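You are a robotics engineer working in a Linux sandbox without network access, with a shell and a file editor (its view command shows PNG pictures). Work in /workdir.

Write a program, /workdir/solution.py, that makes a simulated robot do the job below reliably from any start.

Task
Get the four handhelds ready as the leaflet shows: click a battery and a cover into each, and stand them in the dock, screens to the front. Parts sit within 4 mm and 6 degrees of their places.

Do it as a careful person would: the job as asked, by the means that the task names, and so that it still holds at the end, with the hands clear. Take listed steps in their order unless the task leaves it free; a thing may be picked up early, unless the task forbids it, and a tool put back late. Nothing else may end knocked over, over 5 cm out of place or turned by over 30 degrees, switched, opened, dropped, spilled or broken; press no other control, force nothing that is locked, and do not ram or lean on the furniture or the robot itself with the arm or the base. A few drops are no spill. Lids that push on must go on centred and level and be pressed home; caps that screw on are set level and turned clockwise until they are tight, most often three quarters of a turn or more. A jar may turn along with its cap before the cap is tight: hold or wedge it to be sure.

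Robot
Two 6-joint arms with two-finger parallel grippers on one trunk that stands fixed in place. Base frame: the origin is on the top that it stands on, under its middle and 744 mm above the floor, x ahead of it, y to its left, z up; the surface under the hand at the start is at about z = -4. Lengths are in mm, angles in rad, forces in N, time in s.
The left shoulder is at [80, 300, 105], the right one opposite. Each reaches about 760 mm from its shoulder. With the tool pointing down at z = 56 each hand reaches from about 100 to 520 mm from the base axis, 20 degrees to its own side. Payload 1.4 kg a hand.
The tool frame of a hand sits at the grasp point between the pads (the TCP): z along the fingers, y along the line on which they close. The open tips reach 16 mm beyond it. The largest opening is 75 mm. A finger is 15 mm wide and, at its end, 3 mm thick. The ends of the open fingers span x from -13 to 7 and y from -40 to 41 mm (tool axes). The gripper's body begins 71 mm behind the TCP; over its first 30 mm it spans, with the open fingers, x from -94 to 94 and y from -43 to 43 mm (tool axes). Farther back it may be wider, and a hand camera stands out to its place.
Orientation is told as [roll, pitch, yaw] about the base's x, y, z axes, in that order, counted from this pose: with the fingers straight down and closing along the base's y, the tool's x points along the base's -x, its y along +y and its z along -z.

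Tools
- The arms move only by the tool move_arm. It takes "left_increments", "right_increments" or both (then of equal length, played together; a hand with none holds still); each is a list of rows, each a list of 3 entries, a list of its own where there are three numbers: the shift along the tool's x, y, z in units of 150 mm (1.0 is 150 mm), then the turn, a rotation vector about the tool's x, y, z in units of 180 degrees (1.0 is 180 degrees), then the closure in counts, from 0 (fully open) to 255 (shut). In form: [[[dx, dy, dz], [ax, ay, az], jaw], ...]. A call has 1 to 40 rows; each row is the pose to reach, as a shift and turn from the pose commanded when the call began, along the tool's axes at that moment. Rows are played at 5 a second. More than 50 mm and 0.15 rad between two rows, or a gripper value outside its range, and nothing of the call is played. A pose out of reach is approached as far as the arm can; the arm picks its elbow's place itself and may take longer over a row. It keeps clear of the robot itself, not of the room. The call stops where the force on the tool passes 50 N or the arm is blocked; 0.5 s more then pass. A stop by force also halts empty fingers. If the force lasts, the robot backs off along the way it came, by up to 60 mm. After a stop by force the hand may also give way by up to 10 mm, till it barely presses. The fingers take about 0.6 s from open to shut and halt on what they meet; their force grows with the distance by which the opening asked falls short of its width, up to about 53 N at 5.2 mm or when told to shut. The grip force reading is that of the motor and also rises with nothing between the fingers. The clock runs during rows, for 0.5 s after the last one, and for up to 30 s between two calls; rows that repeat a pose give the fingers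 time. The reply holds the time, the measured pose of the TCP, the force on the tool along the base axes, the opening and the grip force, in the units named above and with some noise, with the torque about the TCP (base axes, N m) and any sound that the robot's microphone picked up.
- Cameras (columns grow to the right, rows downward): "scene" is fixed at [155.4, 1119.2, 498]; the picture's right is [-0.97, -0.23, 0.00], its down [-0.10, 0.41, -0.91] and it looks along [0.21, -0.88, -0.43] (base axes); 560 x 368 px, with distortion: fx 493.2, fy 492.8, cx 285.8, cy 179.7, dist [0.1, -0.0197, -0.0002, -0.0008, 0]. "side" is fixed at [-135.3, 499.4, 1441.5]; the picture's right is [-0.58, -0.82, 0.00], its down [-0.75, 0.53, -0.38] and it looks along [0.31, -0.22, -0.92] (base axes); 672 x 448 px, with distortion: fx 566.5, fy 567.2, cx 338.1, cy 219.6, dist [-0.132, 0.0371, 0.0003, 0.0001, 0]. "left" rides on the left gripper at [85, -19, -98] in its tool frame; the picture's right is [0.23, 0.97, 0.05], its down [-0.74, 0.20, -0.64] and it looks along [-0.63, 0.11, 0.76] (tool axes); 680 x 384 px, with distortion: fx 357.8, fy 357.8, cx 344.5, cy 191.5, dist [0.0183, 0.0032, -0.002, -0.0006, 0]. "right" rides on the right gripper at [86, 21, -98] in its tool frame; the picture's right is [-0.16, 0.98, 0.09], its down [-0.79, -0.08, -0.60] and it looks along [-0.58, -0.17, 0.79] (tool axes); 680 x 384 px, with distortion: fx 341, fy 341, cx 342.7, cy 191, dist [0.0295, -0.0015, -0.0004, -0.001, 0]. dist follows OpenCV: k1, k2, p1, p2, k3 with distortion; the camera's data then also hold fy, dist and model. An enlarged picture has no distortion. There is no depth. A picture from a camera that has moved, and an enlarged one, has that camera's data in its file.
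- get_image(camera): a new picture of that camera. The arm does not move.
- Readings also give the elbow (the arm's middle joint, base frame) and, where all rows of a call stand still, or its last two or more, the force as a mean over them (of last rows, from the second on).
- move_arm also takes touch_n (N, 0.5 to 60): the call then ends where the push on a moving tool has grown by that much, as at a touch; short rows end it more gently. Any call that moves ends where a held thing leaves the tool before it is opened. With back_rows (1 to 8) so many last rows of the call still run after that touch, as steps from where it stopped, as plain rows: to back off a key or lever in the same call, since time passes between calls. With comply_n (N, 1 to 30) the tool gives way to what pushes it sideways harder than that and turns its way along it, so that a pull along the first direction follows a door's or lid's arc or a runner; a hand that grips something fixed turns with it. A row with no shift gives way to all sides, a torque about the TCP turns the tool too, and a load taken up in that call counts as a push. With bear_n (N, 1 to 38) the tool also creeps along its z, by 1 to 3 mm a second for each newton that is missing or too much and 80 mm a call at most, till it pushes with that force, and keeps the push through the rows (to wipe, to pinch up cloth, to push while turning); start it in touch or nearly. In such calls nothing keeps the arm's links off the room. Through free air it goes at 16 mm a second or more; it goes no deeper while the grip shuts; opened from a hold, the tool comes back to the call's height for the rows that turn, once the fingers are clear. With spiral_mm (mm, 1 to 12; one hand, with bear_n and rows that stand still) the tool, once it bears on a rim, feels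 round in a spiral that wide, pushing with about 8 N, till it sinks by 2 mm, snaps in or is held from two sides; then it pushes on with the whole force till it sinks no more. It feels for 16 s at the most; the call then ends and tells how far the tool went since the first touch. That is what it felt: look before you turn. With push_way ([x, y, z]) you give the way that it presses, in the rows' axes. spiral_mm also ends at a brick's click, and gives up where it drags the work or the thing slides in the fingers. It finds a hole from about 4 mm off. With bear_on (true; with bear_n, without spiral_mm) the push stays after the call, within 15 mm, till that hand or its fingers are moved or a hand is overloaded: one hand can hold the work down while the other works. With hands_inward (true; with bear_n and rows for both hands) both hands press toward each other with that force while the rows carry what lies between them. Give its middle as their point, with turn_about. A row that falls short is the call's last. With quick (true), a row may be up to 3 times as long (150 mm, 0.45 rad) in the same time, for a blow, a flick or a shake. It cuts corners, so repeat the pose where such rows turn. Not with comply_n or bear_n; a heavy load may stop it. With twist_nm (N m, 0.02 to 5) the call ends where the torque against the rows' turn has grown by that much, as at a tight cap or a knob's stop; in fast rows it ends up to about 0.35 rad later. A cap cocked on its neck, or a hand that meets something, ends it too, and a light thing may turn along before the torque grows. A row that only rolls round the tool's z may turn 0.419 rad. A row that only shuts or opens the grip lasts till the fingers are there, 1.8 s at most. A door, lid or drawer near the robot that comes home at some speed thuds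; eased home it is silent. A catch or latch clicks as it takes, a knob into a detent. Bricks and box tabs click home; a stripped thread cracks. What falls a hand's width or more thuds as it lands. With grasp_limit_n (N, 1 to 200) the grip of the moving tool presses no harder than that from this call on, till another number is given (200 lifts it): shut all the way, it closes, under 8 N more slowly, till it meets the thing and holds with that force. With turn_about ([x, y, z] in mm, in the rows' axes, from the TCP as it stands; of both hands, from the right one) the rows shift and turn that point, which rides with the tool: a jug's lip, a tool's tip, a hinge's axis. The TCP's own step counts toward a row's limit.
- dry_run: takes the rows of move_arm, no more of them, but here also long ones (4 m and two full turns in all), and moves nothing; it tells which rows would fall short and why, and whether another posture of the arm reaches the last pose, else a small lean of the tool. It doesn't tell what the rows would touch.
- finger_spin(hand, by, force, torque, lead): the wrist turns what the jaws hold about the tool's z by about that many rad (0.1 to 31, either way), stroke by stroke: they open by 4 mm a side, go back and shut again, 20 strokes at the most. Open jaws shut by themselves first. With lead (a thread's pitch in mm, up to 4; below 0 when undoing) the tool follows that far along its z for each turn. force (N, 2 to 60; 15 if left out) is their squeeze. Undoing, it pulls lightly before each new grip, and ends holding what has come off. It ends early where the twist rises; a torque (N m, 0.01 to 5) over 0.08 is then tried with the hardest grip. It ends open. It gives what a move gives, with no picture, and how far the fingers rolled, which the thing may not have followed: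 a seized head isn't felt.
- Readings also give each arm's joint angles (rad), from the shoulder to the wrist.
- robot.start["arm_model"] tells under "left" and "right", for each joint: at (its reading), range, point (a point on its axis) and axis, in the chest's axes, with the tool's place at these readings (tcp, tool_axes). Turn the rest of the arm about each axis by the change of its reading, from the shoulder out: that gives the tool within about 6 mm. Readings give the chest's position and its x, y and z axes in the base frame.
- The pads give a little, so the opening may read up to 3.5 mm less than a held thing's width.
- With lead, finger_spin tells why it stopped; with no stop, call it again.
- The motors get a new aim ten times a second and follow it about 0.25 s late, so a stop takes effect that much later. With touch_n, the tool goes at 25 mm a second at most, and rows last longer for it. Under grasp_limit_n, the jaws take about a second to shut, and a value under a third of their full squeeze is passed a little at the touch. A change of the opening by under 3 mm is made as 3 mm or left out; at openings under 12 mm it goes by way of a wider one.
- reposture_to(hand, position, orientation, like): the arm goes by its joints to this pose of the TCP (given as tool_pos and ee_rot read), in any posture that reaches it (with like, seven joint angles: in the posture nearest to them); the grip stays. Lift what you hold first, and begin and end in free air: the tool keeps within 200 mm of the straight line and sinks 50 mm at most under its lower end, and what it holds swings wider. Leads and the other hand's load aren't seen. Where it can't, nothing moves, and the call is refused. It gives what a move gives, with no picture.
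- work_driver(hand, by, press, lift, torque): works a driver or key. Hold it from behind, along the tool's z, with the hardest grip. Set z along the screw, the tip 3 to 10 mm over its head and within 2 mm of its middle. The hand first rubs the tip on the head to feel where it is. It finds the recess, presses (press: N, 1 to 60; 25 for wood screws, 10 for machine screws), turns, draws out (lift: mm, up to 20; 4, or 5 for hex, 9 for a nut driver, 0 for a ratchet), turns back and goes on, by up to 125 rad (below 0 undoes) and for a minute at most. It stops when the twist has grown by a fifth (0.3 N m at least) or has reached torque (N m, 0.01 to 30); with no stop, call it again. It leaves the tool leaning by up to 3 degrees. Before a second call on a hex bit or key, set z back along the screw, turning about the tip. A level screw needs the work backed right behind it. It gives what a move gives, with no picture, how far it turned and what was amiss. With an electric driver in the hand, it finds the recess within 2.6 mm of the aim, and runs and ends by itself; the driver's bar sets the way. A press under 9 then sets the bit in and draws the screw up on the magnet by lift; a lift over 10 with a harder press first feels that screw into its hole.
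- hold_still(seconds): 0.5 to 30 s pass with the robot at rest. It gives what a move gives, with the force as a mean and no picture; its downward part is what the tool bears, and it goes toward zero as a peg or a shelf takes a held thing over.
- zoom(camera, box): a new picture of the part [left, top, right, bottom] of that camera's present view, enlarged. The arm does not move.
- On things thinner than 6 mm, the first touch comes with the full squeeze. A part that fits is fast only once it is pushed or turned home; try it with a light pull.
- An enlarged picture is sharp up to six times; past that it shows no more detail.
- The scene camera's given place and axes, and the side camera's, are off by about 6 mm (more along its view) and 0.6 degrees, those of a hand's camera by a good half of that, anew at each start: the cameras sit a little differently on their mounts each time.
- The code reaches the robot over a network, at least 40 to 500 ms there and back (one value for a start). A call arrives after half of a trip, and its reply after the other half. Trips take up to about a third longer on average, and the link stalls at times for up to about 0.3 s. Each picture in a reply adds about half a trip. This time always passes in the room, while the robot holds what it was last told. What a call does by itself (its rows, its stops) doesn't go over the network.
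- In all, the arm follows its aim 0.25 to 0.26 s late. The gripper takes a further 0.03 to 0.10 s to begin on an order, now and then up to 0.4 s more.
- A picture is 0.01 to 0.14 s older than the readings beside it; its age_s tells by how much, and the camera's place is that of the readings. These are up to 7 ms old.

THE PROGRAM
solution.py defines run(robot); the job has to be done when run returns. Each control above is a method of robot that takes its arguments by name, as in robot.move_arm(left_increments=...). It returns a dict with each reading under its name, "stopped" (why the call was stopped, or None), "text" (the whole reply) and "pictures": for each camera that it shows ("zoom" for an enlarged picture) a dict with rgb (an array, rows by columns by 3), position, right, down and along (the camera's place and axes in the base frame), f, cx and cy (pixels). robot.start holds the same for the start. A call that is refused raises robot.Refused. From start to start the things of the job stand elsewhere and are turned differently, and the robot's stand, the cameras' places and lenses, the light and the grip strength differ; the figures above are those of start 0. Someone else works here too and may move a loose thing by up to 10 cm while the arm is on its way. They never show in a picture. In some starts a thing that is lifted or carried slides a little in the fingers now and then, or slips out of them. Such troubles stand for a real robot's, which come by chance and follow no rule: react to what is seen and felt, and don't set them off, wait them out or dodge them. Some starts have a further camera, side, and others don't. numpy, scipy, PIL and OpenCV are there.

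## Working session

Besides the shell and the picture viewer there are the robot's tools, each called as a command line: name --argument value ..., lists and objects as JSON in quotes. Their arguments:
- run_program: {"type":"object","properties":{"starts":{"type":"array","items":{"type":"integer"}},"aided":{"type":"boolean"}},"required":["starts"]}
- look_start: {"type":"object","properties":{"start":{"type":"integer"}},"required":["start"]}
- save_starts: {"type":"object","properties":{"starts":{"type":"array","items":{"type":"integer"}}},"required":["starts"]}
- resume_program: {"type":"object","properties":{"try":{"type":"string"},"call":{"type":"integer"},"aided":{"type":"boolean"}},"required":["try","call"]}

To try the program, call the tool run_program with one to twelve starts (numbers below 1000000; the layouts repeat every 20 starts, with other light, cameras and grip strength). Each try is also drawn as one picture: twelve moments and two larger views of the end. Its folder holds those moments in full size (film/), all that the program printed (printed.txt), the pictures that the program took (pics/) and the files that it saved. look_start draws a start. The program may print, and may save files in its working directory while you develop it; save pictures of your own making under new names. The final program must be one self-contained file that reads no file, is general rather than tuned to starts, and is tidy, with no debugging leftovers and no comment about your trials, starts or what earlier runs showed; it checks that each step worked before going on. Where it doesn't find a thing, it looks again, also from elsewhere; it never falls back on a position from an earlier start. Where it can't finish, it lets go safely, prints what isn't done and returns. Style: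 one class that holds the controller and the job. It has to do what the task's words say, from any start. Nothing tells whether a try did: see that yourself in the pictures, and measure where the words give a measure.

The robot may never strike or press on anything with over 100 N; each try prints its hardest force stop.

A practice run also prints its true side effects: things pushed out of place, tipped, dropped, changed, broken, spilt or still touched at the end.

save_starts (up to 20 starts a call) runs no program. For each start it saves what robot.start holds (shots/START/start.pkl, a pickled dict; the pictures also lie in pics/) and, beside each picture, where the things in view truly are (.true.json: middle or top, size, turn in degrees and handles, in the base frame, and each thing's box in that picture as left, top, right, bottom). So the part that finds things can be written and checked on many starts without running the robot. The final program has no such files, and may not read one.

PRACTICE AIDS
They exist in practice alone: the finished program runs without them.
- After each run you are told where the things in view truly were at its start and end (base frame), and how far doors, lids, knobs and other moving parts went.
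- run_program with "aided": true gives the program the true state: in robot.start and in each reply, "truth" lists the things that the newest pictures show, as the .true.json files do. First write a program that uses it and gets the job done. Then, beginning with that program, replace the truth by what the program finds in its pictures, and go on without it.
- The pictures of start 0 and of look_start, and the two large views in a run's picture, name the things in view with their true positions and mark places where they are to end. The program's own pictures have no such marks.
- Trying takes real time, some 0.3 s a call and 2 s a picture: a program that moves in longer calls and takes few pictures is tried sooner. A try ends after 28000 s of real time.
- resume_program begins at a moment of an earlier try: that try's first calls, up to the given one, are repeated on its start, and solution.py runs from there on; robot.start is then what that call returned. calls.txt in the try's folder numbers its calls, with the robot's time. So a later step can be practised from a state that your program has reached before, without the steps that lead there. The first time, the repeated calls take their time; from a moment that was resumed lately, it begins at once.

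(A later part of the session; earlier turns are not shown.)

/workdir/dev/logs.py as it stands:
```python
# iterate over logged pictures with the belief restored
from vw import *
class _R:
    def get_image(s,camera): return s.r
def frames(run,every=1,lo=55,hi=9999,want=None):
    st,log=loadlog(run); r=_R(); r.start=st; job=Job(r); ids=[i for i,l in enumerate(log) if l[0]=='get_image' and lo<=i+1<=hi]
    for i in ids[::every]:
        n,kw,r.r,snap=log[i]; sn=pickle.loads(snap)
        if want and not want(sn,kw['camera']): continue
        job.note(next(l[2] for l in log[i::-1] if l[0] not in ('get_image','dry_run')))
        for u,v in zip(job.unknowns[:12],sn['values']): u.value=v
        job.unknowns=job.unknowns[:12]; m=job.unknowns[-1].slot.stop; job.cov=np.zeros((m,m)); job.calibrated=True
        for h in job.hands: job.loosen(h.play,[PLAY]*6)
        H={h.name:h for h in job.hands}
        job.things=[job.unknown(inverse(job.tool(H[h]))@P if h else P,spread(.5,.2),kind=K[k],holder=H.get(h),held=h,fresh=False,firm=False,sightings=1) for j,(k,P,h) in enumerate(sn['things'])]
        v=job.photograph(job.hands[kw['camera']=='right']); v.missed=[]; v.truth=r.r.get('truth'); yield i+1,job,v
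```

```bash
cd /workdir && cat src/j4_handle.py
```

```text
    # ------------------------------------------------------------ taking and leaving things

    def lose(self, thing, why):
        """Count a thing as lost, and break off the step."""
        self.miss(thing)
        raise RuntimeError(f"a {thing.kind.name} {why}")

    def confirm(self, hand, *things):
        """Measure things again, and break off the step if one has gone or moved. Gives those that lie unseen."""
        before = [self.where(thing) for thing in things]
        view = self.look(hand)
        if view.missed or any(thing not in view.found for thing in things):
            self.scan(view)
        for thing, pose in zip(things, before):
            if thing not in self.things or gap(pose, self.where(thing))[0] > 12:
                raise RuntimeError(f"a {thing.kind.name} is no longer at its place")
        return [thing for thing in things if thing not in view.found and not thing.holder]

    def hover(self, hand, things, place, *onward):
        """Go to the place from which the tool is to work on some things, and see them, if need be from beside it."""
        self.park(self.other(hand))
        for aside in (0, 55, -55):
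            self.travel(hand, shift(z=abs(aside) / 3) @ place @ shift(y=aside), *onward)
            unseen = self.confirm(hand, *things)
            if not unseen:
                return self.travel(hand, place, *onward) if aside else None
        return self.lose(unseen[0], "can't be seen at its place")

    def on(self, pose, frame):
        """Where a frame of a model is on a thing at a pose."""
        return pose @ scaled(frame, self.scale)

    def at(self, pose, grasp):
        """Where the tool is in a grasp of a thing at a pose."""
        return self.on(pose, grasp.frame) @ grasp.hold

    def efforts(self, poses, grasps, but=(), room=3.0):
        """The efforts to come down on poses of a thing, by pose, hand and grasp."""
        table = np.empty((len(poses), 2, len(grasps)))
        for h, hand in enumerate(self.hands):
            around = self.surroundings(hand, but, alone=True)
            for (p, pose), (g, grasp) in itertools.product(enumerate(poses), enumerate(grasps)):
                tool = self.at(pose, grasp)
                table[p, h, g] = np.inf if slack(hand.arm, self.joints(hand, HOVER @ tool)) < 2 else (
                    grasp.price + self.effort(hand, tool, grasp.width * self.scale + 2 * room, around))
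        return table

    def wide_enough(self, hand, tool, width, thing):
        """An opening that leaves the fingers as much room towards a thing as towards its neighbours."""
        around, q = self.surroundings(hand, [thing], alone=True), self.joints(hand, tool)
        rooms = (2.5,) if self.misgiving(hand, tool) > 5 else (2.5, 3.5, 5)
        return width + 2 * max(rooms, key=lambda room: min(
            room, self.clearance(self.balls(hand, q, width + 2 * room), around)[0] + 1) + room / 100)

    def grip(self, hand, thing, grasp):
        width = grasp.width * self.scale
        self.set_opening(hand, 0, grasp_limit_n=200 if thing.kind in HANDHELDS else 35)
        if not width - 4.5 < hand.opening < width + 2.5:
            self.set_opening(hand, width + 8)
            raise RuntimeError(f"the fingers missed a {thing.kind.name}")
        hand.width, hand.grasp = width, SimpleNamespace(frame=ORIGIN, price=0.0, width=grasp.width)
        held = squared(inverse(self.tool(hand)) @ self.where(thing))
        across = np.abs(held[1, :3])
        self.put(thing, self.tool(hand) @ held, hand, spread(1.5 - 1.3 * across, 0.4 + 1.1 * across))

    def release(self, hand, thing):
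        opening = self.wide_enough(hand, self.tool(hand), hand.width, thing)
        self.put(thing, self.where(thing), None, spread(2, 2))
        thing.fresh = True
        self.set_opening(hand, opening)

    def pick(self, hand, thing, grasp):
        self.ask_opening(hand, self.wide_enough(hand, self.at(thing.value, grasp), grasp.width * self.scale, thing))
        self.hover(hand, [thing], HOVER @ self.at(thing.value, grasp), self.at(thing.value, grasp))
        self.reach(hand, shift(z=23 if thing.kind in HANDHELDS else 15) @ self.at(thing.value, grasp), 1.2)
        self.confirm(hand, thing)
        self.reach(hand, self.at(thing.value, grasp), 1.2)
        if lean(thing.value) < 2 and thing.value[2, 3] < self.floor.value[0] + thing.kind.half[2] + 3:
            self.vacated.append((thing.kind, self.on(thing.value, shift(z=-thing.kind.half[2]))))
        self.grip(hand, thing, grasp)
        self.line(hand, HOVER @ self.tool(hand))

    def free_spots(self, kind):
        """Poses in which a thing can be laid down: plain places near where both hands reach well, and places
        that things of its kind were taken from."""
        boxes = self.solids(thing for thing in self.things + self.lost if not thing.holder) + FIXTURES
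        places = [lying(x, y, self.floor.value[0] - 3.5, yaw)
                  for x, y, yaw in itertools.product(range(70, 380, 12), range(-210, 211, 30), range(0, 180, 30))]
        prices = [max(self.rough(place, kind.half), 12) + gap(shift(140), place)[0] / 10 for place in places]
        chosen = []
        for most, group in ((20, [places[k] for k in np.argsort(prices)[:400] if prices[k] < 50]),
                            (25, [place for other, place in self.vacated if other is kind])):
            for place in group:
                body = apply(place, (LATTICE + (0, 0, 1)) * kind.half)
                if len(chosen) < most and all(np.greater(gap(place, other), (25, 1)).any() for other in chosen) and all(
                        distances(body, frame, half).min() > 10 for frame, half in boxes):
                    chosen.append(place)
        heights = kind.half[2], max(frame[2, 3] + half[2] for frame, half in kind.solids)
        return [self.on(place, lying(0, 0, height, yaw) @ face)
                for place in chosen for yaw in (0, 180) for face, height in zip(FACES, heights)]

    def lay_down(self, thing, spot):
        hand = thing.holder
        self.hover(hand, [thing], HOVER @ spot @ inverse(thing.value), spot @ inverse(thing.value))
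        self.reach(hand, shift(z=8) @ spot @ inverse(thing.value), 2.0)
        self.line(hand, shift(z=-1) @ spot @ inverse(thing.value), 4)
        self.release(hand, thing)
        self.line(hand, HOVER @ self.tool(hand))
        self.confirm(hand, thing)

    def meeting(self, thing, grasp):
        """A pose of a held thing at which the other hand can take it with a grasp, or None."""
        hands = thing.holder, self.other(thing.holder)
        arounds = [self.surroundings(hand, [thing], alone=True) for hand in hands]
        back = inverse(scaled(grasp.frame, self.scale))

        def framed(place):
            return shift(*place[:3]) @ turn(x=90 * hands[0].side) @ turn(*place[3:5]) @ turn(z=place[5])

        def cost(place):
            frame = framed(place)
            tools = frame @ back @ inverse(thing.value), frame @ grasp.hold
            joints = [(h, self.joints(hands[h], shift(*frame[:3, 2] * away) @ tools[h]))
                      for h, away in ((0, 0), (1, 0), (0, -50), (1, 50))]
            spare = min(slack(hands[h].arm, q) for h, q in joints)
            if spare < 6:
                return 1000 - spare
            balls = [self.balls(hands[h], q, 75, self.load(hands[h])) for h, q in joints]
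            room = np.min([self.clearance(some, arounds[h]) for some, (h, _) in zip(balls, joints)], axis=0)
            room = min(*(room - (20, 15, 0)), 5 * (apart(balls[0][-len(balls[1]):], balls[1]) - 7))
            if room < 0:
                return 500 - room
            return 200 / spare + 60 / (room + 10) + place[2] / 25 + sum(map(self.misgiving, hands, tools))

        value, place = self.descend(cost, (290, 0, 190, 0, 0, 0), (120, 160, 90, 45, 45, 180))
        return framed(place) @ back if value < 400 else None

    def hand_over(self, thing, pose, grasp):
        """Pass a thing to the other hand, which takes it from the opposite side."""
        giver = thing.holder
        taker = self.other(giver)
        away = shift(*(self.on(pose, grasp.frame)[:3, 2] * 50))
        self.park(taker)
        self.travel(giver, pose @ inverse(thing.value))
        self.look(giver)
        self.ask_opening(taker, 75)
        self.travel(taker, away @ self.at(self.where(thing), grasp), self.at(self.where(thing), grasp))
        for share in (0.55, 0):
            self.look(taker)
            self.reach(taker, scaled(away, share) @ self.at(self.where(thing), grasp), 1.2)
        self.grip(taker, thing, grasp)
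        taker.retreat, giver.retreat = None, inverse(away) @ self.tool(giver)
        self.set_opening(giver, 75)
        self.line(giver, giver.retreat)
        self.look(giver)
        self.look(taker)
        self.park(giver)

    def deliver(self, things, goals):
        """Do the next move towards one of the things at each goal: a pick, a last move, a pass to the other
        hand, which turns the grasp over, or a rest on the table, after which either hand can grasp anew."""
        things = sorted(things, key=lambda thing: not thing.holder)
        kind, holder = things[0].kind, things[0].holder
        grasps, spots = kind.grasps, self.free_spots(kind)
        if holder:
            holder.grasp.hold, grasps = inverse(things[0].value), grasps + [holder.grasp]
        new = np.where(np.arange(len(grasps)) < len(kind.grasps), 0, np.inf)
        sides = [(grasp.frame @ grasp.hold)[2, 2] for grasp in grasps]
        picking = self.efforts([self.where(thing) for thing in things], grasps) + new
        laying = self.efforts(spots, grasps) + 0.03 * np.arange(len(spots))[:, None, None]
        if holder:
            picking[0] = np.inf
            picking[0, int(holder.side < 0), -1] = -1000
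        if not goals:
            return self.lay_down(things[0], spots[least(laying + picking[0])[0]])
        ending = np.array([self.efforts(goal.poses, grasps, goal.hosts) for goal in goals])
        passing = (ending.min(1) + new)[:, ::-1, None] + np.where(np.outer(sides, sides) < 0, 15, np.inf)
        onward = np.minimum(ending.min(1), passing.min(3))
        resting = laying + (laying + onward[:, None] + new).min((2, 3), keepdims=True) + 20
        total = picking[:, None] + np.minimum(onward, resting.min(1, initial=np.inf))
        pairs = zip(*linear_sum_assignment(np.minimum(total.min((2, 3)), 500)))
        t, k = min(pairs, key=lambda pair: total[pair].min())
        if holder and total[t, k].min() > 0:
            return self.deliver(things, [])
        h, g = least(total[t, k])
        if not holder:
            return self.pick(self.hands[h], things[t], grasps[g])
        if ending[k, :, h, g].min() < total[t, k, h, g] + 1001:
            return goals[k].finish(things[t], ending[k, :, h, g].argmin())
        for other in np.argsort(passing[k, h, g])[:6]:
            pose = self.meeting(things[t], grasps[other]) if passing[k, h, g, other] < resting[k, :, h, g].min(initial=500) else None
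            if pose is not None:
                return self.hand_over(things[t], pose, grasps[other])
        return self.lay_down(things[t], spots[least(resting[k, :, h, g])[0]])

    # ------------------------------------------------------------ batteries and covers

    def seats(self, host, stage):
        """The poses that a part may have in a handheld."""
        return [self.on(host.value, stage.seat) @ turn(z=yaw) for yaw in stage.yaws]

    def misfit(self, part, host, stage):
        """How far a part is from its seat: sideways and upward in mm, and in degrees."""
        miss = min((between(seat, self.where(part)) for seat in self.seats(host, stage)), key=lambda v: v[3:] @ v[3:])
        return np.array([math.hypot(*miss[:2]), miss[2], math.degrees(np.linalg.norm(miss[3:]))])

    def fit_next(self, stage):
        """Do the next move towards a part of this stage in every handheld."""
        for host in self.of_kind(stage.after):
            if not host.firm:
                host.kind = stage.before
                if not any(inside(part.value[:3, 3], self.solids([host], 5)) for part in self.of_kind(stage.part)):
                    self.things.append(self.new_thing(stage.part, self.seats(host, stage)[0]))
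        parts, hosts = self.of_kind(stage.part), self.of_kind(stage.before)
        if not any(part.holder for part in parts):
            if not hosts:
                return self.stages.remove(stage)
            for part, host in itertools.product(parts, hosts):
                if (self.misfit(part, host, stage) < ON_SEAT).all():
                    return self.press(part, host, stage)
        return self.deliver(parts, [
            SimpleNamespace(poses=self.seats(host, stage), hosts=[host],
                            finish=lambda part, yaw, host=host: self.insert(part, host, stage, yaw)) for host in hosts])

    def insert(self, part, host, stage, yaw):
        """Line a held part up with its seat and leave it lying on it."""
        hand = part.holder

        def above(height):
            return self.seats(host, stage)[yaw] @ shift(z=height) @ inverse(part.value)

        self.hover(hand, [part, host], above(36), above(0))
        for attempt in range(8):
            self.reach(hand, above(12), 0.8)
            self.confirm(hand, part, host)
            if (self.misfit(part, host, stage) < (1.1 + attempt / 5, 16, 2)).all():
                self.line(hand, above(4.5), 3)
                self.confirm(hand, part, host)
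                if (self.misfit(part, host, stage) < (1.4, 10, 3)).all():  # a part that is let go askew may jump off
                    break
        else:
            raise RuntimeError(f"a {part.kind.name} didn't get onto its seat")
        self.release(hand, part)
        self.loosen(host, JOSTLE)
        self.line(hand, shift(z=30) @ self.tool(hand))
        self.confirm(hand, part, host)

    def press(self, part, host, stage):
        """Press with the fingertips on the middle of a part that lies on its seat, until it clicks."""
        ways = PRESSES[part.kind.name]
        _, h, way = least(self.efforts([part.value], ways, [part, host], -8))
        hand = self.hands[h]
        self.ask_opening(hand, 65)
        self.hover(hand, [part], *(shift(z=height) @ self.at(part.value, ways[way]) for height in (22, 0, -30)))
        self.ask_opening(hand, 14)
        self.reach(hand, shift(z=3) @ self.at(part.value, ways[way]), 1.5, 6)
        down, depth, clicked = np.r_[-self.tool(hand)[2, :3], 0, 0, 0], 0, False
        while not clicked and depth < 60 and np.linalg.norm(hand.force) < 43:
            step = 4 if hand.force[2] < 26 else 2
            stopped, depth = self.command(hand, np.linspace(0 * down, step * down, 3)[1:]), depth + step
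            clicked = any(sound in self.reply["text"] for sound in ("snap", "click"))
            if stopped:
                break
        self.command(hand, np.linspace(0 * down, -(depth + 5) * down, 5)[1:])
        self.ask_opening(hand, 65)
        self.line(hand, shift(z=25) @ self.tool(hand), 7)
        self.loosen(host, JOSTLE)
        self.put(part, part.value, None, spread(3, 2))
        part.fresh = True
        self.hover(hand, [part, host], self.tool(hand), hand.aim)
        if (self.misfit(part, host, stage) > (3, 2.8 if clicked else 1.8, 4)).any():
            raise RuntimeError(f"a {part.kind.name} didn't click in")
        self.forget(part)
        host.kind, host.firm, self.failures = stage.after, True, []

    # ------------------------------------------------------------ the dock

    def pockets(self):
        """The poses of handhelds that stand in the dock."""
        return [self.on(dock.value, mouth @ STANDING) for dock in self.of_kind(DOCK) for mouth in MOUTHS]

    def off_pocket(self, thing, k):
        """How far a handheld's foot is from the bottom of a pocket: across, upward and to the rear."""
        foot = (0, -CLOSED.half[1] * self.scale, 0)
        return np.abs(apply(inverse(self.pockets()[k]) @ self.where(thing), foot) - foot)

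    def docked(self, thing):
        return not thing.holder and any((self.off_pocket(thing, k) < (5, 4, 6)).all() and gap(thing.value, pocket)[1] < 8
                                        for k, pocket in enumerate(self.pockets()))

    def dock_next(self):
        """Do the next move towards all handhelds standing in the dock."""
        handhelds = self.of_kind(CLOSED)
        self.deliver([thing for thing in handhelds if not self.docked(thing)], [
            SimpleNamespace(poses=[pocket], hosts=[], finish=lambda thing, _, k=k: self.stand(thing, k))
            for k, pocket in enumerate(self.pockets())
            if all(thing.holder or gap(pocket, thing.value)[0] > 50 for thing in handhelds + self.lost)])

    def viewpoint(self, hand, points, way, distance, avoid=()):
        """A free pose from which a hand's camera sees some points, about from a direction and a distance,
        and clear of the balls to avoid; or None."""
        around, middle = self.surroundings(hand, alone=not avoid), np.mean(points, axis=0)
        around.arm = np.concatenate([around.arm, *avoid])
        screens = self.solids(thing for thing in self.of_kind(CLOSED) if self.docked(thing))

        def posed(place):
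            tool = turn(*place[:2]) @ turn(z=place[2]) @ DOWN
            tool[:3, 3] = middle - apply(tool @ hand.camera.value, np.r_[place[3:5], 1] * place[5])
            return tool

        def cost(place):
            tool = posed(place)
            q, eye = self.joints(hand, tool), (tool @ hand.camera.value)[:3, 3]
            spare = slack(hand.arm, q)
            if spare < 5:
                return 1000 - spare
            rays = np.linspace(eye, points, 12)[:-1].reshape(-1, 3)
            things, arms, fence = self.clearance(self.balls(hand, q, 75), around)
            room = min(things - 25, arms - 30, fence, apart(np.c_[rays, np.zeros(len(rays))], around.arm) - 3)
            if room < 0:
                return 500 - room
            fingers = [(tool @ shift(-18, y, -28), np.array([23, 8, 45])) for y in (44, -44)]
            aside = 1 - (eye - middle) @ way / np.linalg.norm(eye - middle)
            return (abs(place[5] - distance) / 20 + 60 * aside ** 2 + 30 / spare + max(0, 60 - arms) / 6
                    + 5 * hidden(eye, points, screens + fingers, 2).sum() + self.misgiving(hand, tool) / 4)

        value, place = self.descend(cost, (0, 0, 0, 0, -0.1, 310), (65, 65, 180, 0.45, 0.15, 130))
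        return posed(place) if value < 400 else None

    def stand(self, thing, k):
        """Lower a handheld into a pocket of the dock while the other hand's camera watches."""
        hand, (dock,) = thing.holder, self.of_kind(DOCK)
        watcher = self.other(hand)

        def above(height, nod=0):
            return self.pockets()[k] @ shift(0, height - 43, -0.5) @ turn(x=nod) @ shift(y=43) @ inverse(thing.value)

        def within(*limits):
            self.loosen(thing, spread(1.0, 0.3))
            self.look(watcher)
            return (self.off_pocket(thing, k) < limits).all()

        self.park(watcher)
        self.travel(hand, above(60), above(0))
        self.look(hand)
        mouth = self.on(dock.value, MOUTHS[k])
        post = self.viewpoint(watcher, apply(mouth, [(x, -15, z) for x in (-30, 30) for z in (0, 50)]),
                              mouth[:3, :3] @ (0, -0.8, 0.6), 180,
                              [self.balls(hand, self.joints(hand, above(0) @ shift(z=z)), 75) for z in (0, -55)])
        if post is not None:
            self.ask_opening(watcher, 75)
            self.travel(watcher, post)
            if self.confirm(watcher, dock):
                raise RuntimeError("the dock can't be seen")
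        else:
            watcher = hand
        for attempt in range(8):
            self.reach(hand, above(38), 1.0, 6)
            if within(1.3 + attempt / 5, 48, 1.3 + attempt / 5):
                self.line(hand, above(14), 5)
                if within(4, 22, 4):
                    break
        else:
            raise RuntimeError("a handheld didn't get into its pocket")
        self.line(hand, above(-4, 2), 5)
        if not within(4, 9, 4):
            raise RuntimeError("a handheld didn't get to the bottom of its pocket")
        self.release(hand, thing)
        hand.retreat = self.tool(hand) @ shift(z=-55)
        self.line(hand, hand.retreat)
        if self.confirm(watcher, thing):
            self.lose(thing, "can't be seen in its pocket")
        if not self.docked(thing):
            raise RuntimeError("a handheld doesn't stand right")
        self.failures = []

    # ------------------------------------------------------------ the job

    def missing(self):
        """The names of the things that the job needs and whose places aren't known."""
        empty, loaded, closed, batteries, covers, docks = (
            len(self.of_kind(kind)) for kind in (*HANDHELDS, BATTERY, COVER, DOCK))
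        lacks = {"the dock": docks < 1, "a handheld": empty + loaded + closed < 4, "a battery": batteries < empty,
                 "a cover": covers < empty + loaded}
        return [name for name in lacks if lacks[name]]

    def search(self):
        """Look for what is missing: around the place where it was last seen, and then all over the table."""
        spots = [] if self.last_seen is None else [
            self.last_seen[:2] + radius * self.random.normal(size=2) for radius in (0, 0, 50, 80)]
        spots += [np.add(spot, self.random.uniform(-50, 50, 2)) for spot in TOUR * 2]
        for x, y in spots:
            for hand in sorted(self.hands, key=lambda hand: -hand.side * y)[:1 + (abs(y) < 200)]:
                post = self.viewpoint(hand, [(x, y, self.floor.value[0])], EYE[2], self.random.uniform(230, 350))
                if post is not None:
                    with contextlib.suppress(RuntimeError):
                        self.glance(hand, post)
                if not self.missing():
                    return
        raise LookupError(f"{' and '.join(self.missing())} can't be found")

    def glance(self, hand, post):
        self.park(self.other(hand))
        self.ask_opening(hand, 75)
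        self.travel(hand, post)
        self.scan(self.look(hand))

    def back_off(self):
        """Bring the hands back into free air after a step was broken off."""
        for hand in self.hands:
            if hand.retreat is not None and gap(self.tool(hand), hand.retreat)[0] > 10:
                self.line(hand, hand.retreat, 8)

    def undone(self):
        """What is still to be done, in words."""
        closed = self.of_kind(CLOSED)
        counts = {"have no battery": len(closed + self.of_kind(LOADED)), "have no cover": len(closed),
                  "aren't in the dock": sum(map(self.docked, closed))}
        return [f"{4 - count} of the handhelds {lack}" for lack, count in counts.items() if count < 4]

    def work(self):
        """Go on with the job from whatever state it is in."""
        self.back_off()
        if not self.calibrated:
            self.survey()
        while self.stages or self.undone():
            if not self.missing():
                self.lost = []
            if self.missing() and not any(map(self.load, self.hands)):
                self.search()
            elif self.stages:
                self.fit_next(self.stages[0])
            else:
                self.dock_next()

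    def leave(self):
        """Lay down what the hands hold and bring them to rest."""
        self.back_off()
        for load in filter(None, map(self.load, self.hands)):
            self.deliver([load], [])
        for hand in self.random.permutation(self.hands):
            self.park(hand)

    def persist(self, action, tries):
        """Take an action up again after each setback, unless too many come in a row."""
        self.failures = []
        for _ in range(60):
            try:
                action()
                break
            except (RuntimeError, LookupError, self.robot.Refused) as why:
                print(f"Setback: {why}.")
                self.failures.append({hand.name: hand.aim for hand in self.hands})
                if len(self.failures) >= tries or isinstance(why, LookupError):
                    break

    def run(self):
        self.persist(self.work, 20)
        self.persist(self.leave, 5)
        print(f"Not done: {'; '.join(self.undone())}." if self.undone() else "All four handhelds stand in the dock.")
```

```bash
cd /workdir && cat src/j1_belief.py src/j3_move.py src/z_run.py
```

```text
# ---------------------------------------------------------------- the controller and the job

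PLAY = math.radians(0.12)  # by how much a joint strays from its steady error
MODEL_NOISE = np.diag(spread((0.15, 0.15, 0.3), 0.15) ** 2)
JOSTLE = spread((3, 3, 0), (0, 0, 2))  # by how much a handheld may slide when it is worked on
HOVER = shift(z=48)
TOUCH = 11  # N: more than the joints' friction shows in free air
CHART_MIDDLE, CHART_HALF, CHART_CELL = (230, 0), (181, 301), 3
FOOTPRINT = np.array(list(itertools.product(np.linspace(-1, 1, 11), np.linspace(-1, 1, 17), [0])))

# Postures of the left arm (the right one mirrors them): the wrist's bearing, radius and height, pitch, tilt, roll.
REST = (20, 190, 300, 0, 0, 0)
SURVEY = [(-25, 220, 306, 0, 0, 0), (-68, 230, 306, 0, 0, 0), (-55, 300, 306, 0, 0, 55), (-35, 400, 290, -8, 0, 35), (-30, 300, 356, -30, 0, 0),
          (-35, 340, 290, 0, 20, -60), (0, 250, 270, 0, 0, 80), (25, 180, 296, 0, 0, 0), (-10, 170, 296, 0, 0, 0)]
TOUR = [(250, 100), (140, 0), (280, -120), (280, -260), (420, -50), (420, 180), (280, 300), (260, 430)]  # for searches


class Job:
    def __init__(self, robot):
        self.robot = robot
        self.unknowns, self.cov, self.things = [], np.zeros((0, 0)), []
        self.size = self.unknown(np.array([0.97]), [0.04])
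        self.floor = self.unknown(np.zeros(1), [10.0])
        self.hands = [self.make_hand("left", 1), self.make_hand("right", -1)]
        self.random = np.random.default_rng(0)
        self.fences = [np.array([[1.0, 0.0, -600.0]])] * 2
        self.stages, self.last_seen, self.calibrated = list(STAGES), None, False
        self.roughness, self.vacated, self.failures, self.lost = 60, [], [], []
        self.note(robot.start)

    def make_hand(self, name, side):
        start = self.robot.start
        arm = make_arm(start["arm_model"][name], np.array(start["chest position"]))
        hand = SimpleNamespace(name=name, side=side, arm=arm, jaw=0, q=SQUARE, aim=ORIGIN, retreat=None)
        hand.base = self.unknown(arm.foot, spread((10, 4, 3), (0.4, 1, 0.6)))
        hand.bias = self.unknown(np.zeros(6), np.radians([0.1, 0.7, 0.7, 3, 3, 3]))
        hand.play = self.unknown(np.zeros(6), [PLAY] * 6)
        hand.flange = self.unknown(ORIGIN, spread((1, 0.5, 2), 0.15))
        mount = inverse(self.reading(start, hand)) @ camera_pose(start["pictures"][name])
        hand.camera = self.unknown(mount, spread((2.5, 2.5, 4), 0.25), holder=hand)
        return hand

    # ------------------------------------------------------------ what is known

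    def unknown(self, value, doubt, **fields):
        """Add a pose or a vector to the filter."""
        slot = slice(len(self.cov), len(self.cov) + len(doubt))
        self.cov = linalg.block_diag(self.cov, np.diag(np.square(doubt)))
        self.unknowns.append(SimpleNamespace(slot=slot, value=value, **fields))
        return self.unknowns[-1]

    def loosen(self, unknown, doubt, keep=1.0):
        """Add doubt to an unknown, of whose ties to the others the share `keep` stays."""
        self.cov[unknown.slot] *= keep
        self.cov[:, unknown.slot] *= keep
        self.cov[unknown.slot, unknown.slot] += np.diag(np.square(doubt))

    def observe(self, rows, miss, noise, gate=np.inf):
        """Take in a measurement, unless it is less likely than the gate allows."""
        link = self.cov @ rows.T
        weight = np.linalg.inv(rows @ link + noise)
        if miss @ weight @ miss > gate:
            return False
        step = link @ weight @ miss
        self.cov -= link @ weight @ link.T
        self.cov = (self.cov + self.cov.T) / 2
        for unknown in self.unknowns:
            change = step[unknown.slot]
            unknown.value = unknown.value @ nudge(change) if unknown.value.ndim == 2 else unknown.value + change
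        return True

    @staticmethod
    def reading(reply, hand):
        pose = shift(*reply[hand.name + "_tool_pos"])
        pose[:3, :3] = Rotation.from_euler("xyz", reply[hand.name + "_ee_rot"]).as_matrix()
        return pose @ DOWN

    def note(self, reply):
        """Take in the readings of a reply."""
        self.reply = reply
        for hand in self.hands:
            q = joints_of(hand.arm, inverse(hand.arm.foot) @ self.reading(reply, hand))
            keep = math.exp(-3 * np.linalg.norm(q - hand.q))
            hand.play.value = hand.play.value * keep
            hand.q, hand.opening, hand.force = q, reply[hand.name + "_opening"], np.array(reply[hand.name + "_force"])
            strain = max(0.0, np.linalg.norm(hand.force) - 6) / 12
            self.loosen(hand.play, [PLAY * (math.sqrt(1 - keep ** 2) + strain)] * 6, keep)

    @property
    def scale(self):
        return self.size.value[0]

    def other(self, hand):
        return self.hands[hand is self.hands[0]]

    def load(self, hand):
        return next((thing for thing in self.things if thing.holder is hand), None)

    def of_kind(self, *kinds):
        return [thing for thing in self.things if thing.kind in kinds]

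    @staticmethod
    def tool(hand):
        """Where the tool truly is."""
        return hand.base.value @ chain(hand.arm, hand.q + hand.bias.value + hand.play.value)[0] @ hand.flange.value

    @staticmethod
    def joints(hand, pose):
        """What the joints read when the tool truly is at a pose."""
        q = joints_of(hand.arm, inverse(hand.base.value) @ pose @ inverse(hand.flange.value))
        return q - hand.bias.value - hand.play.value

    def where(self, body):
        return self.tool(body.holder) @ body.value if body.holder else body.value

    def motion(self, body):
        """How a thing or a camera moves in the room with each of the unknowns."""
        rows, hand = np.zeros((6, len(self.cov))), body.holder
        rows[:, body.slot] = adjoint(self.where(body))
        if hand:
            _, points, axes = chain(hand.arm, hand.q + hand.bias.value)
            base = rows[:, hand.base.slot] = adjoint(hand.base.value)
            rows[:, hand.bias.slot] = rows[:, hand.play.slot] = base @ np.c_[np.cross(points, axes), axes].T
            rows[:, hand.flange.slot] = adjoint(self.tool(hand))
        return rows

    def new_thing(self, kind, pose):
        return self.unknown(pose, spread(100, 30), kind=kind, holder=None, fresh=True, firm=False, sightings=0)

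    def put(self, thing, pose, holder, doubt):
        """Believe afresh that a thing is at a pose, held by a hand or by none."""
        thing.holder, thing.value = holder, inverse(self.tool(holder)) @ pose if holder else pose
        self.loosen(thing, doubt, 0.0)

    def settle(self, thing):
        """Use that a thing lies level, and at the height of the trays' floors, where that agrees with its look."""
        pose, rows = thing.value, np.zeros((3, len(self.cov)))
        rows[:, thing.slot] = np.kron(np.eye(2), pose[:3, :3])[2:5]
        if self.observe(rows[1:], np.cross(pose[:3, 2], EYE[2])[:2] * pose[2, 2], np.eye(2) * 0.002 ** 2, 14):
            height = -4 if thing.kind is DOCK else thing.kind.half[2]
            rows[0, self.floor.slot], rows[0, self.size.slot] = -1, -height
            self.observe(rows[:1], self.floor.value + height * self.scale - thing.value[2, 3], 0.3 ** 2, 12)

    def solids(self, things, grow=0.0):
        """The boxes that things fill, in the room."""
        return [(self.where(thing) @ scaled(frame, self.scale), half * self.scale + grow)
                for thing in things for frame, half in thing.kind.solids]

    # ------------------------------------------------------------ keeping clear

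    def balls(self, hand, q, opening, load=None):
        """Balls (x, y, z, radius) that fill a hand's load, the hand, and its arm down to the shoulder."""
        pose, points, axes = chain(hand.arm, q + hand.bias.value + hand.play.value)
        balls = [np.c_[apply(load.value @ scaled(frame, self.scale), LATTICE * half * self.scale), np.zeros(len(LATTICE))]
                 for frame, half in (load.kind.solids if load else ())]
        balls = np.concatenate(balls + [on_finger(FINGER_BALLS, 1, opening), on_finger(FINGER_BALLS, -1, opening),
                                        PALM_BALLS, [[*apply(hand.camera.value, (0, 0, -12)), 32]]])
        balls[:, :3] = apply(pose @ hand.flange.value, balls[:, :3])
        links = np.concatenate([[points[4] + 24 * axes[4]], LINKS @ points])
        balls = np.concatenate([balls, np.c_[links, np.full(len(links), 39.0)]])
        balls[:, :3] = apply(hand.base.value, balls[:, :3])
        return balls

    def surroundings(self, hand, but=(), alone=False):
        """What a hand has to keep clear of; `alone` leaves out the other arm."""
        boxes = self.solids(thing for thing in self.things + self.lost if thing.holder is not hand and thing not in but)
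        boxes += FIXTURES + [(shift(z=self.floor.value[0] - 104), (2000, 2000, 100))]
        other = self.other(hand)
        return SimpleNamespace(backs=np.array([inverse(frame)[:3] for frame, _ in boxes]),
                               halves=np.array([half for _, half in boxes])[:, :, None],
                               arm=self.balls(other, other.q, other.opening)[-1 if alone else 0:])

    def clearance(self, balls, around):
        """How far an arm's balls stay from the things, from the arms, and inside the known part of the room."""
        centres, radii = balls[:, :3], balls[:, 3]
        beyond = np.abs(around.backs[:, :, :3] @ centres.T + around.backs[:, :, 3:]) - around.halves
        things = np.linalg.norm(np.maximum(beyond, 0), axis=1) + np.minimum(beyond.max(1), 0) - radii
        trays, dock = ((centres[:, :2] @ fence[:, :2].T + fence[:, 2]).max(1) for fence in self.fences)
        return np.array([things[:, :-3].min(), min(apart(balls, around.arm), apart(balls[:-len(LINKS)], balls[-3:])),
                         (np.maximum(35 + 0.36 * centres[:, 2] - trays, 20 - dock) - radii).min()])

    def effort(self, hand, pose, opening, around):
        """How awkward a pose is for an arm; infinite where it can't be taken."""
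        q = self.joints(hand, pose)
        spare = slack(hand.arm, q)
        if spare < 3:
            return np.inf
        things, arms, fence = self.clearance(self.balls(hand, q, opening), around)
        if things < -1.5 or arms < 8:
            return np.inf
        return 25 / spare + 6 / (things + 2) + 30 / arms + max(0.0, -fence) / 1.5 + self.misgiving(hand, pose)

    def misgiving(self, hand, pose):
        """The extra effort of poses like those that a hand has just failed at, so that others get their turn."""
        return sum(25 * math.exp(-max(gap(pose, aims[hand.name])) / 25) for aims in self.failures)

    def descend(self, cost, middle, reach):
        """The least cost and its place within a box, by ever narrower random draws around the best ones so far."""
        def draw(centres, share):
            places = centres + share * self.random.uniform(np.negative(reach), reach, centres.shape)
            return [(cost(place), place) for place in np.clip(places, np.subtract(middle, reach), np.add(middle, reach))]

        best = draw(np.tile(middle, (350, 1)), 1.0)
        for share, count in ((0.5, 12), (0.35, 10), (0.25, 6), (0.2, 4), (0.15, 3), (0.1, 2), (0.05, 1)):
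            best = sorted(best, key=lambda option: option[0])[:count]
            best += draw(np.tile([place for _, place in best], (60 // count, 1)), share)
        return min(best, key=lambda option: option[0])

    def route(self, hand, goal, onward):
        """Poses that lead to a goal: the straight way through the postures, or else a detour. The robot's own
        check has to let the tool through them, and on to some further poses."""
        around, load = self.surroundings(hand), self.load(hand)
        opening = max(hand.opening, 75 - hand.jaw / 3.4)

        def margins(pose):
            q = self.joints(hand, pose)
            return np.append(self.clearance(self.balls(hand, q, opening, load), around), slack(hand.arm, q))

        ends = self.tool(hand), goal
        needed = np.minimum((16, 25, 0, 1), np.minimum(*map(margins, ends)) - (2, 3, 5, 1))
        a, b = (posture_of(hand.arm, inverse(hand.arm.foot) @ pose) for pose in ends)
        refusals = 0
        for attempt in range(600):
            width = min(1.0, attempt / 150 + refusals / 4) * np.array([0.3, 70, 50, 0.3, 0.3, 0.3])
            bend = (self.random.normal(size=6) + (0.3 * hand.side, -0.7, 1, -0.3, 0, 0)) * width
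            shares = np.sort(self.random.uniform(size=(2, 6 if attempt > 200 else 1)), axis=0)
            poses = self.arc(hand, [a, *(a + (b - a) * shares + bend)[:2 * attempt], b])
            if all((margins(pose) >= needed).all() for pose in poses[1::2] + poses[::2]):
                rows = self.rows(hand, self.steps(hand, poses[::-1 - len(poses) // 36][::-1] + list(onward)))
                if "short" not in self.robot.dry_run(**rows)["text"]:
                    return poses
                refusals += 1
                if refusals > 7:
                    break
        raise RuntimeError(f"the {hand.name} arm has no free way")

    # ------------------------------------------------------------ moving

    @staticmethod
    def posed(hand, posture):
        """The pose of one of the listed postures."""
        mirror = math.radians(hand.side)
        return hand.arm.foot @ pose_of(hand.arm, np.multiply(posture, (mirror, 1, 1, abs(mirror), mirror, mirror)))

    @staticmethod
    def arc(hand, postures):
        """Poses along a chain of postures, near enough to each other for rows."""
        poses = []
        for a, b in zip(postures, postures[1:]):
            probe = [pose_of(hand.arm, posture) for posture in np.linspace(a, b, 5)]
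            count = 1 + int(4 * np.max([np.divide(gap(p, q), (30, 7)) for p, q in zip(probe, probe[1:])]))
            poses += [hand.arm.foot @ pose_of(hand.arm, posture) for posture in np.linspace(a, b, count + 1)[1:]]
        return poses

    def steps(self, hand, poses):
        """The nudges of the commanded pose that lead the tool through true poses; turns go on past half a circle."""
        here = chain(hand.arm, hand.q)[0]
        steps = [between(here, chain(hand.arm, self.joints(hand, pose))[0]) for pose in poses]
        for last, step in zip(steps, steps[1:]):
            if np.linalg.norm(step[3:] - last[3:]) > np.pi:
                step[3:] *= 1 - 2 * np.pi / np.linalg.norm(step[3:])
        return steps

    @staticmethod
    def rows(hand, steps):
        return {hand.name + "_increments": [[(v[:3] / 150).tolist(), (v[3:] / np.pi).tolist(), hand.jaw] for v in steps]}

    def command(self, hand, steps, **options):
        """Play nudges of the commanded pose as rows; gives why the call was stopped, or None."""
        self.note(self.robot.move_arm(**self.rows(hand, steps), **options))
        for thing in self.things:
            if thing.holder and thing.holder.opening < thing.holder.width - 5:
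                self.lose(thing, "slipped out of the fingers")
        return self.reply["stopped"]

    def follow(self, hand, poses):
        """Lead the tool through true poses."""
        for k in range(0, len(poses), 40):
            if self.command(hand, self.steps(hand, poses[k:k + 40])):
                raise RuntimeError(f"the {hand.name} arm was stopped: {self.reply['stopped']}")

    def line(self, hand, goal, step=12.0):
        """Move the tool straight to a pose, in rows of `step` mm."""
        here = self.tool(hand)
        way, (mm, degrees) = between(here, goal), gap(here, goal)
        count = 1 + int(max(mm / step, degrees / 4))
        self.follow(hand, [here @ nudge(way * (k + 1) / count) for k in range(count)])

    def reach(self, hand, goal, within=1.0, step=12.0):
        """Move straight to a pose, and correct what the soft joints leave of the way, unless the hand touches."""
        for _ in range(3):
            if np.abs(between(goal, self.tool(hand)) * (1, 1, 0.7, 100, 100, 60)).max() < within:
                break
            self.line(hand, goal, step)
            if gap(goal, self.tool(hand))[0] > 12 or np.linalg.norm(hand.force) > 1.5 * TOUCH:
                raise RuntimeError(f"the {hand.name} hand was held up")
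            if np.linalg.norm(hand.force) > TOUCH:
                break

    def travel(self, hand, goal, *onward):
        """Take a free way to a goal from which the tool is to go on to further poses."""
        hand.aim = (*onward, goal)[0]
        if max(gap(self.tool(hand), goal)) > 4:
            poses, hand.retreat = self.route(hand, goal, onward), None
            self.follow(hand, poses)
        hand.retreat = goal

    def park(self, hand):
        if gap(self.tool(hand), self.posed(hand, REST))[0] > 15:
            self.travel(hand, self.posed(hand, REST))

    @staticmethod
    def ask_opening(hand, opening):
        """Have the next rows open the fingers this wide."""
        hand.jaw = int(np.clip(255 - 3.4 * opening, 0, 255))

    def set_opening(self, hand, opening, **options):
        self.ask_opening(hand, opening)
        self.command(hand, np.zeros((2, 6)), **options)


def run(robot):
    Job(robot).run()
```

```bash
cd /workdir && cat dev/sv.py; cat dev/slim.py; cat dev/dck.py; ls surveys | head -80; ls runs | tail -50; df -h . | tail -1; du -sh runs
```

```text
# sv.py name.. : survey from logged pictures
from lib import *
class R:
    class Refused(Exception): pass
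    def __init__(s,st,log): s.start=st; s.L=log; s.k=0; s.log=[]
    def get_image(s,camera): s.k+=1; s.log=[0]*s.k; return s.L[s.k-1][2]
class J(Job):
    def travel(s,h,g):
        r=s.robot
        while r.L[r.k][0]!='get_image':
            if 'left_tool_pos' in r.L[r.k][2]: s.note(r.L[r.k][2])
            r.k+=1
def nm(job,t): return t.kind.name[:1]+t.kind.name[13:14]+t.kind.name[-7:-4]+str(job.where(t)[:3,3].round().astype(int).tolist())
def verbose():
    _s=Job.scan
    def scan(s,v):
        f=list(v.found); t0=time.time(); _s(s,v); print(v.hand.name[0],len(f),'missed',*[nm(s,t) for t in v.missed],'new',*[nm(s,t) for t in v.found if t not in f],'%.1fs'%(time.time()-t0))
    Job.scan=scan
def report(job,n):
    T=truth(n); E=[]; ghosts=[]
    for t in job.things:
        c=[x for x in T if x['name']=={BATTERY.name:'battery',COVER.name:'battery cover',DOCK.name:'charging dock'}.get(t.kind.name,'handheld')]
        x=min(c,key=lambda x:gap(tpose(x),t.value)[0]); d=t.value[:3,3]-tpose(x)[:3,3]; a=(heading(t.value)-x['yaw']+90)%(180 if t.kind is COVER else 360)-90
        if np.linalg.norm(d)<25: E.append(np.r_[d,a,lean(t.value)])
        else: ghosts.append(nm(job,t))
    E=np.array(E); return f'n {len(E)} ghosts {ghosts} mean {E.mean(0).round(1)} dev {np.abs(E-E.mean(0)).max(0).round(1)} scale {job.scale:.3f}/{[t["size"][0]/360 for t in T if "dock" in t["name"]][0]:.3f} sight {sorted(t.sightings for t in job.things)}'
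if __name__=='__main__':
    if '+v' in sys.argv: verbose()
    for a in sys.argv[1:]:
        if a[0]=='+': continue
        st,log=pickle.load(open(f'/workdir/surveys/{a}.pkl','rb')); job=J(R(st,log)); t0=time.time(); job.survey()
        print(a,'%.0fs'%(time.time()-t0),report(job,int(a.split('start')[1])))
# cache logs without pictures
import pickle,glob,os
def slim(run):
    d=sorted(glob.glob(f'/workdir/runs/{run}*'),key=len)[0]
    if not os.path.exists(d+'/slim.pkl'):
        st,log=pickle.load(open(d+'/log.pkl','rb'))
        pickle.dump([(n,kw,{k:v for k,v in r.items() if k!='pictures'},s and pickle.loads(s)) for n,kw,r,s in log],open(d+'/slim.pkl','wb'))
    return pickle.load(open(d+'/slim.pkl','rb'))
def runs(*pre): return [os.path.basename(os.path.dirname(f)) for p in pre for f in sorted(glob.glob(f'/workdir/runs/{p}*/log.pkl'))]
# dck.py run a b : foot offsets while docking (belief before the picture, free fit, truth)
from logs import *
def foot(pk,P,s):
    f=(0,-75*s,0); return np.r_[apply(inverse(pk)@P,f)-f,np.degrees(between(pk,P)[3:])]
for i,job,v in frames(sys.argv[1],1,int(sys.argv[2]),int(sys.argv[3])):
    t=next((t for t in job.things if t.holder),None)
    if not t: continue
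    P=job.where(t); pk=min(job.pockets(),key=lambda p:gap(p,P)[0]); f=job.refit(v,t)
    print(i,v.hand.name[0],'belief',foot(pk,P,job.scale).round(1),'fit',foot(pk,job.in_room(v,f.pose),job.scale).round(1),'%.2f %.0f'%(f.score,f.amount),'F',t.holder.force)
014_start3.pkl
015_start3.pkl
017_start1.pkl
017_start13.pkl
017_start15.pkl
017_start6.pkl
bench_014.pk
bench_015.pk
bench_017_start1.pk
bench_017_start13.pk
bench_017_start15.pk
014_start3
015_start3
016_start1
016_start13
016_start15
016_start6
017_start1
017_start13
017_start15
017_start6
018_start3
019_start15
019_start3
019_start6
019_start9
020_start15
020_start2
020_start3
020_start6
020_start7
020_start8
021_start100
021_start104
022_start100
022_start50
022_start52
022_start54
023_start41
023_start45
023_start49
023_start51
023_start53
023_start54
023_start56
023_start57
023_start58
023_start59
024_start59
025_start56
025_start59
025_start60
025_start61
025_start62
025_start63
025_start64
025_start65
025_start66
025_start67
025_start68
025_start69
/dev/vda        252G   11G   71G  13% /
8.3G	runs
```

```bash
cd /workdir && cat dev/dbg.py dev/e5.py dev/lib.py dev/ed.py; cat dev/rp.py; cat mk.sh final.sh
```

```text
import pickle
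np.set_printoptions(precision=2,suppress=True,linewidth=200)
DEG=np.array([1,1,1,57.3,57.3,57.3])
class Rec:
    def __init__(s,robot): s.r=robot; s.start=robot.start; s.Refused=robot.Refused; s.log=[]; s.job=None; s.truth=robot.start.get('truth')
    def __getattr__(s,name):
        def call(**kw):
            snap=pickle.dumps({k:v for k,v in s.job.snapshot().items()}) if name=='get_image' else None
            r=getattr(s.r,name)(**kw); s.log.append((name,kw,dict(r),snap))
            if name=='dry_run' and 'short' in r['text'] and 'short' not in s.log[-2][2]['text']: print(f'   #{len(s.log)} dry',len(list(kw.values())[0]),r['text'][r['text'].find('('):][:70])
            if r.get('truth'): s.truth=r['truth']
            return r
        return call
def _snapshot(s):
    return dict(cov=s.cov.astype(np.float32) if 0 else None,values=[u.value for u in s.unknowns],cams={h.name:s.where(h.camera) for h in s.hands},tools={h.name:s.tool(h) for h in s.hands},scale=s.scale,things=[(t.kind.name,s.where(t),t.holder and t.holder.name) for t in s.things])
Job.snapshot=_snapshot
def extra(r): return [l for l in r['text'].split('\n') if not l.startswith(('left_','right_','chest','clock','left joints','right joints','stops so far'))]
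def show(job,things=None):
    for t in sorted(things or job.things,key=lambda t:t.kind.name):
        P=job.where(t); print('   ',t.kind.name,P[:3,3].round(1),round(heading(P),1),round(lean(P),1))
def run(robot):
    rec=Rec(robot)
    if 'RESUME' in globals():
        print('resume start keys',[k for k in robot.start if not k.startswith(('left','right'))],list(robot.start.get('pictures',{})))
        rec.start=dict(robot.start); rec.start.update(robot.hold_still(seconds=0.5)); rec.start['pictures']={c:robot.get_image(camera=c)['pictures'][c] for c in ('left','right')}
    job=rec.job=Job(rec)
    try: exp(job)
    finally: pickle.dump((rec.start,rec.log),open('log.pkl','wb'))
def _name(a):
    if isinstance(a,SimpleNamespace):
        if hasattr(a,'kind'): return ('empt' if a.kind is EMPTY else a.kind.name.split()[-1][:4])+('H' if a.kind in HANDHELDS else '')+str(JOB[0].where(a)[:3,3].round().astype(int).tolist())
        if hasattr(a,'jaw'): return a.name[0].upper()
        if hasattr(a,'hold'): return 'g(%d,%d,y%d)'%(heading(a.frame),round(-math.degrees(math.atan2(-a.hold[0,2],-a.hold[2,2]))),a.frame[1,3])
        return ''
    if isinstance(a,np.ndarray) and a.shape==(4,4): return str(a[:3,3].round().astype(int).tolist()+[round(heading(a))])
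    return str(a) if isinstance(a,(int,np.integer,str)) else ''
JOB=[None]
def _trace(n):
    f=getattr(Job,n)
    def g(s,*a,**k):
        JOB[0]=s; print(f'#{len(s.robot.log)} t{s.reply["clock"]:.0f}',n.upper(),*[_name(x) for x in a]); return f(s,*a,**k)
    setattr(Job,n,g)
for _n in 'pick lay_down insert press hand_over stand search'.split():
    if hasattr(Job,_n): _trace(_n)
_vp=Job.viewpoint
def _viewpoint(s,*a,**k):
    r=_vp(s,*a,**k)
    if r is None: print('NOVIEW',a[0].name)
    return r
Job.viewpoint=_viewpoint
_cmd=Job.command
def _command(s,h,steps,**k):
    try: return _cmd(s,h,steps,**k)
    finally:
        e=extra(s.reply)
        if e or np.linalg.norm(h.force)>9: print(f'   #{len(s.robot.log)}',h.name[0],'F',h.force,'z %.1f'%s.tool(h)[2,3],'op',h.opening,*e)
Job.command=_command
_fit=fit_shape; FITS=[]
def fit_shape(view,shape,*a,**k):
    f=_fit(view,shape,*a,**k); FITS.append((shape,f)); return f
_mis=Job.misfit
def _misfit(s,*a):
    m=_mis(s,*a)
    if m[0]<15 and (m[0]>1.3 or m[2]>2.5): print('   misfit',m)
    return m
Job.misfit=_misfit
_trk=Job.track
def _track(s,view):
    JOB[0]=s; FITS.clear(); held=[(t,t.value) for t in s.things if t.holder]; _trk(s,view)
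    if view.missed: print(f'   #{len(s.robot.log)} missed',*map(_name,view.missed))
    for t,v in held:
        if t not in view.found: print(f'   #{len(s.robot.log)} held not seen by',view.hand.name,[(float(round(f.score,2)),round(f.amount)) for sh,f in FITS if sh is t.kind.shape])
        elif gap(v,t.value)[0]>1.5 or gap(v,t.value)[1]>1.2: print(f'   #{len(s.robot.log)} slid',(between(v,t.value)*DEG).round(1))
    return view
Job.track=_track
_dis=Job.examine
def _examine(s,view,g):
    JOB[0]=s; k=len(view.found); FITS.clear(); _dis(s,view,g)
    if len(s.fences[0])>1 and len(view.found)>k: t=view.found[-1]; print(f'   #{len(s.robot.log)} discover',_name(t),'lean %.0f score %.2f'%(lean(t.value),max(f.score for _,f in FITS)))
Job.examine=_examine
def exp(s):
    import io
    out=io.StringIO()
    try:
        with contextlib.redirect_stdout(out):
            try: s.run()
            finally: show(s)
    finally:
        t=out.getvalue(); open('trace.txt','w').write(t)
        print('\n'.join(l[:110] for l in t.split('\n') if l.startswith(('Setback','Not done','All four','NOVIEW')) or 'heard' in l and 'snap' not in l)[-900:])
import pickle, json, glob, sys, os, time
_src=''.join(open(f).read() for f in sorted(glob.glob('/workdir/src/*.py')))
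open('/tmp/built.py','w').write(_src); exec(compile(_src,'/tmp/built.py','exec'))
np.set_printoptions(precision=2,suppress=True,linewidth=200)
sys.path.insert(0,'/workdir/dev')
from mont import mont
def start(s): return pickle.load(open(f'/workdir/shots/{s}/start.pkl','rb'))
def truth(s):
    T={}
    for f in glob.glob(f'/workdir/shots/{s%20}/pics/*.true.json')+glob.glob(f'/workdir/shots/{s%20+20}/pics/*.true.json'):
        for t in json.load(open(f))['things']:
            if not any(k[0]==t['name'] and abs(k[1][0]-t['centre'][0])+abs(k[1][1]-t['centre'][1])<30 for k in T): T[(t['name'],tuple(t['centre']))]=t
    return list(T.values())
def tpose(t):
    T=lying(*t['centre'],t['yaw'])
    if t['name']=='charging dock': T[2,3]=t['foot_top_z'][0]
    return T
def draw(view,items,k=2,gamma=.7):
    o=cv2.resize(np.clip(view.colour[...,:3],0,255).astype(np.uint8)[...,::-1],None,fx=k,fy=k,interpolation=cv2.INTER_CUBIC)
    o=(255*(o/255.)**gamma).astype(np.uint8)
    cs,_=cv2.findContours(cv2.resize((view.free>1000).astype(np.uint8),None,fx=k,fy=k,interpolation=0),cv2.RETR_LIST,1); cv2.drawContours(o,cs,-1,(255,0,255),1)
    for it in items:
        sh,T=it[:2]; i,P,px,n,w=edges_in(view,sh,T,it[3] if len(it)>3 else ())
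        for p in px: cv2.circle(o,tuple(np.rint(((p+.5)*k-.5)*16).astype(int)),12,(0,255,0),-1,cv2.LINE_AA,4)
        if len(it)>2 and len(px): cv2.putText(o,it[2],tuple((px.mean(0)*k).astype(int)),0,0.5,(255,255,0),2)
    return o
def show(job):
    for t in sorted(job.things,key=lambda t:t.kind.name):
        P=job.where(t); print('   ',t.kind.name,P[:3,3].round(1),round(heading(P),1),round(lean(P),1),np.sqrt(np.diag(job.cov)[t.slot])[:3].round(1))
def sub(p,*pairs):
    p='/workdir/'+p; s=open(p).read()
    for a,b in pairs:
        assert a in s,(p,a); s=s.replace(a,b)
    open(p,'w').write(s)
def span(p,a,b,new):
    p='/workdir/'+p; s=open(p).read(); i=s.index(a); j=s.index(b,i) if b else len(s); open(p,'w').write(s[:i]+new+s[j:])
# replay a logged run with the run's own solution.py (or current src with cur=True), up to call n
import pickle,glob,sys,io,contextlib
sys.path.insert(0,'/workdir/dev')
class Stop(BaseException): pass
def replay(run,n=10**9,cur=False,quiet=True):
    d=sorted(glob.glob(f'/workdir/runs/{run}*'),key=len)[0]; st,log=pickle.load(open(d+'/log.pkl','rb'))
    path='/workdir/solution.py' if cur else d+'/solution.py'; G={}; exec(compile(open(path).read(),path,'exec'),G)
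    class R:
        start=st; k=0
        class Refused(Exception): pass
        def __getattr__(s,name):
            def call(**kw):
                if s.k>=min(n,len(log)): raise Stop
                l=log[s.k]; s.k+=1
                if l[0]!=name or set(l[1])!=set(kw): print('DIVERGED at',s.k); raise Stop
                return l[2]
            return call
    rec=G['Rec'](R()); job=rec.job=G['Job'](rec)
    try:
        with contextlib.redirect_stdout(io.StringIO()) if quiet else contextlib.nullcontext(): G['exp'](job)
    except Stop: pass
    except Exception as e: print('EXC',repr(e))
    G['job']=G['s']=job; G['log']=log; G['start_']=st
    src=open('/workdir/dev/lib.py').read(); exec('import pickle,json,glob,sys,time\n'+src[src.index('np.set_print'):src.index('def show')],G)
    return G
#!/bin/bash
cd /workdir; cat src/[a-y]*.py dev/dbg.py "$@" > solution.py; python -m py_compile solution.py
#!/bin/bash
cd /workdir; cat src/*.py > solution.py; python -m py_compile solution.py; wc -l solution.py
```

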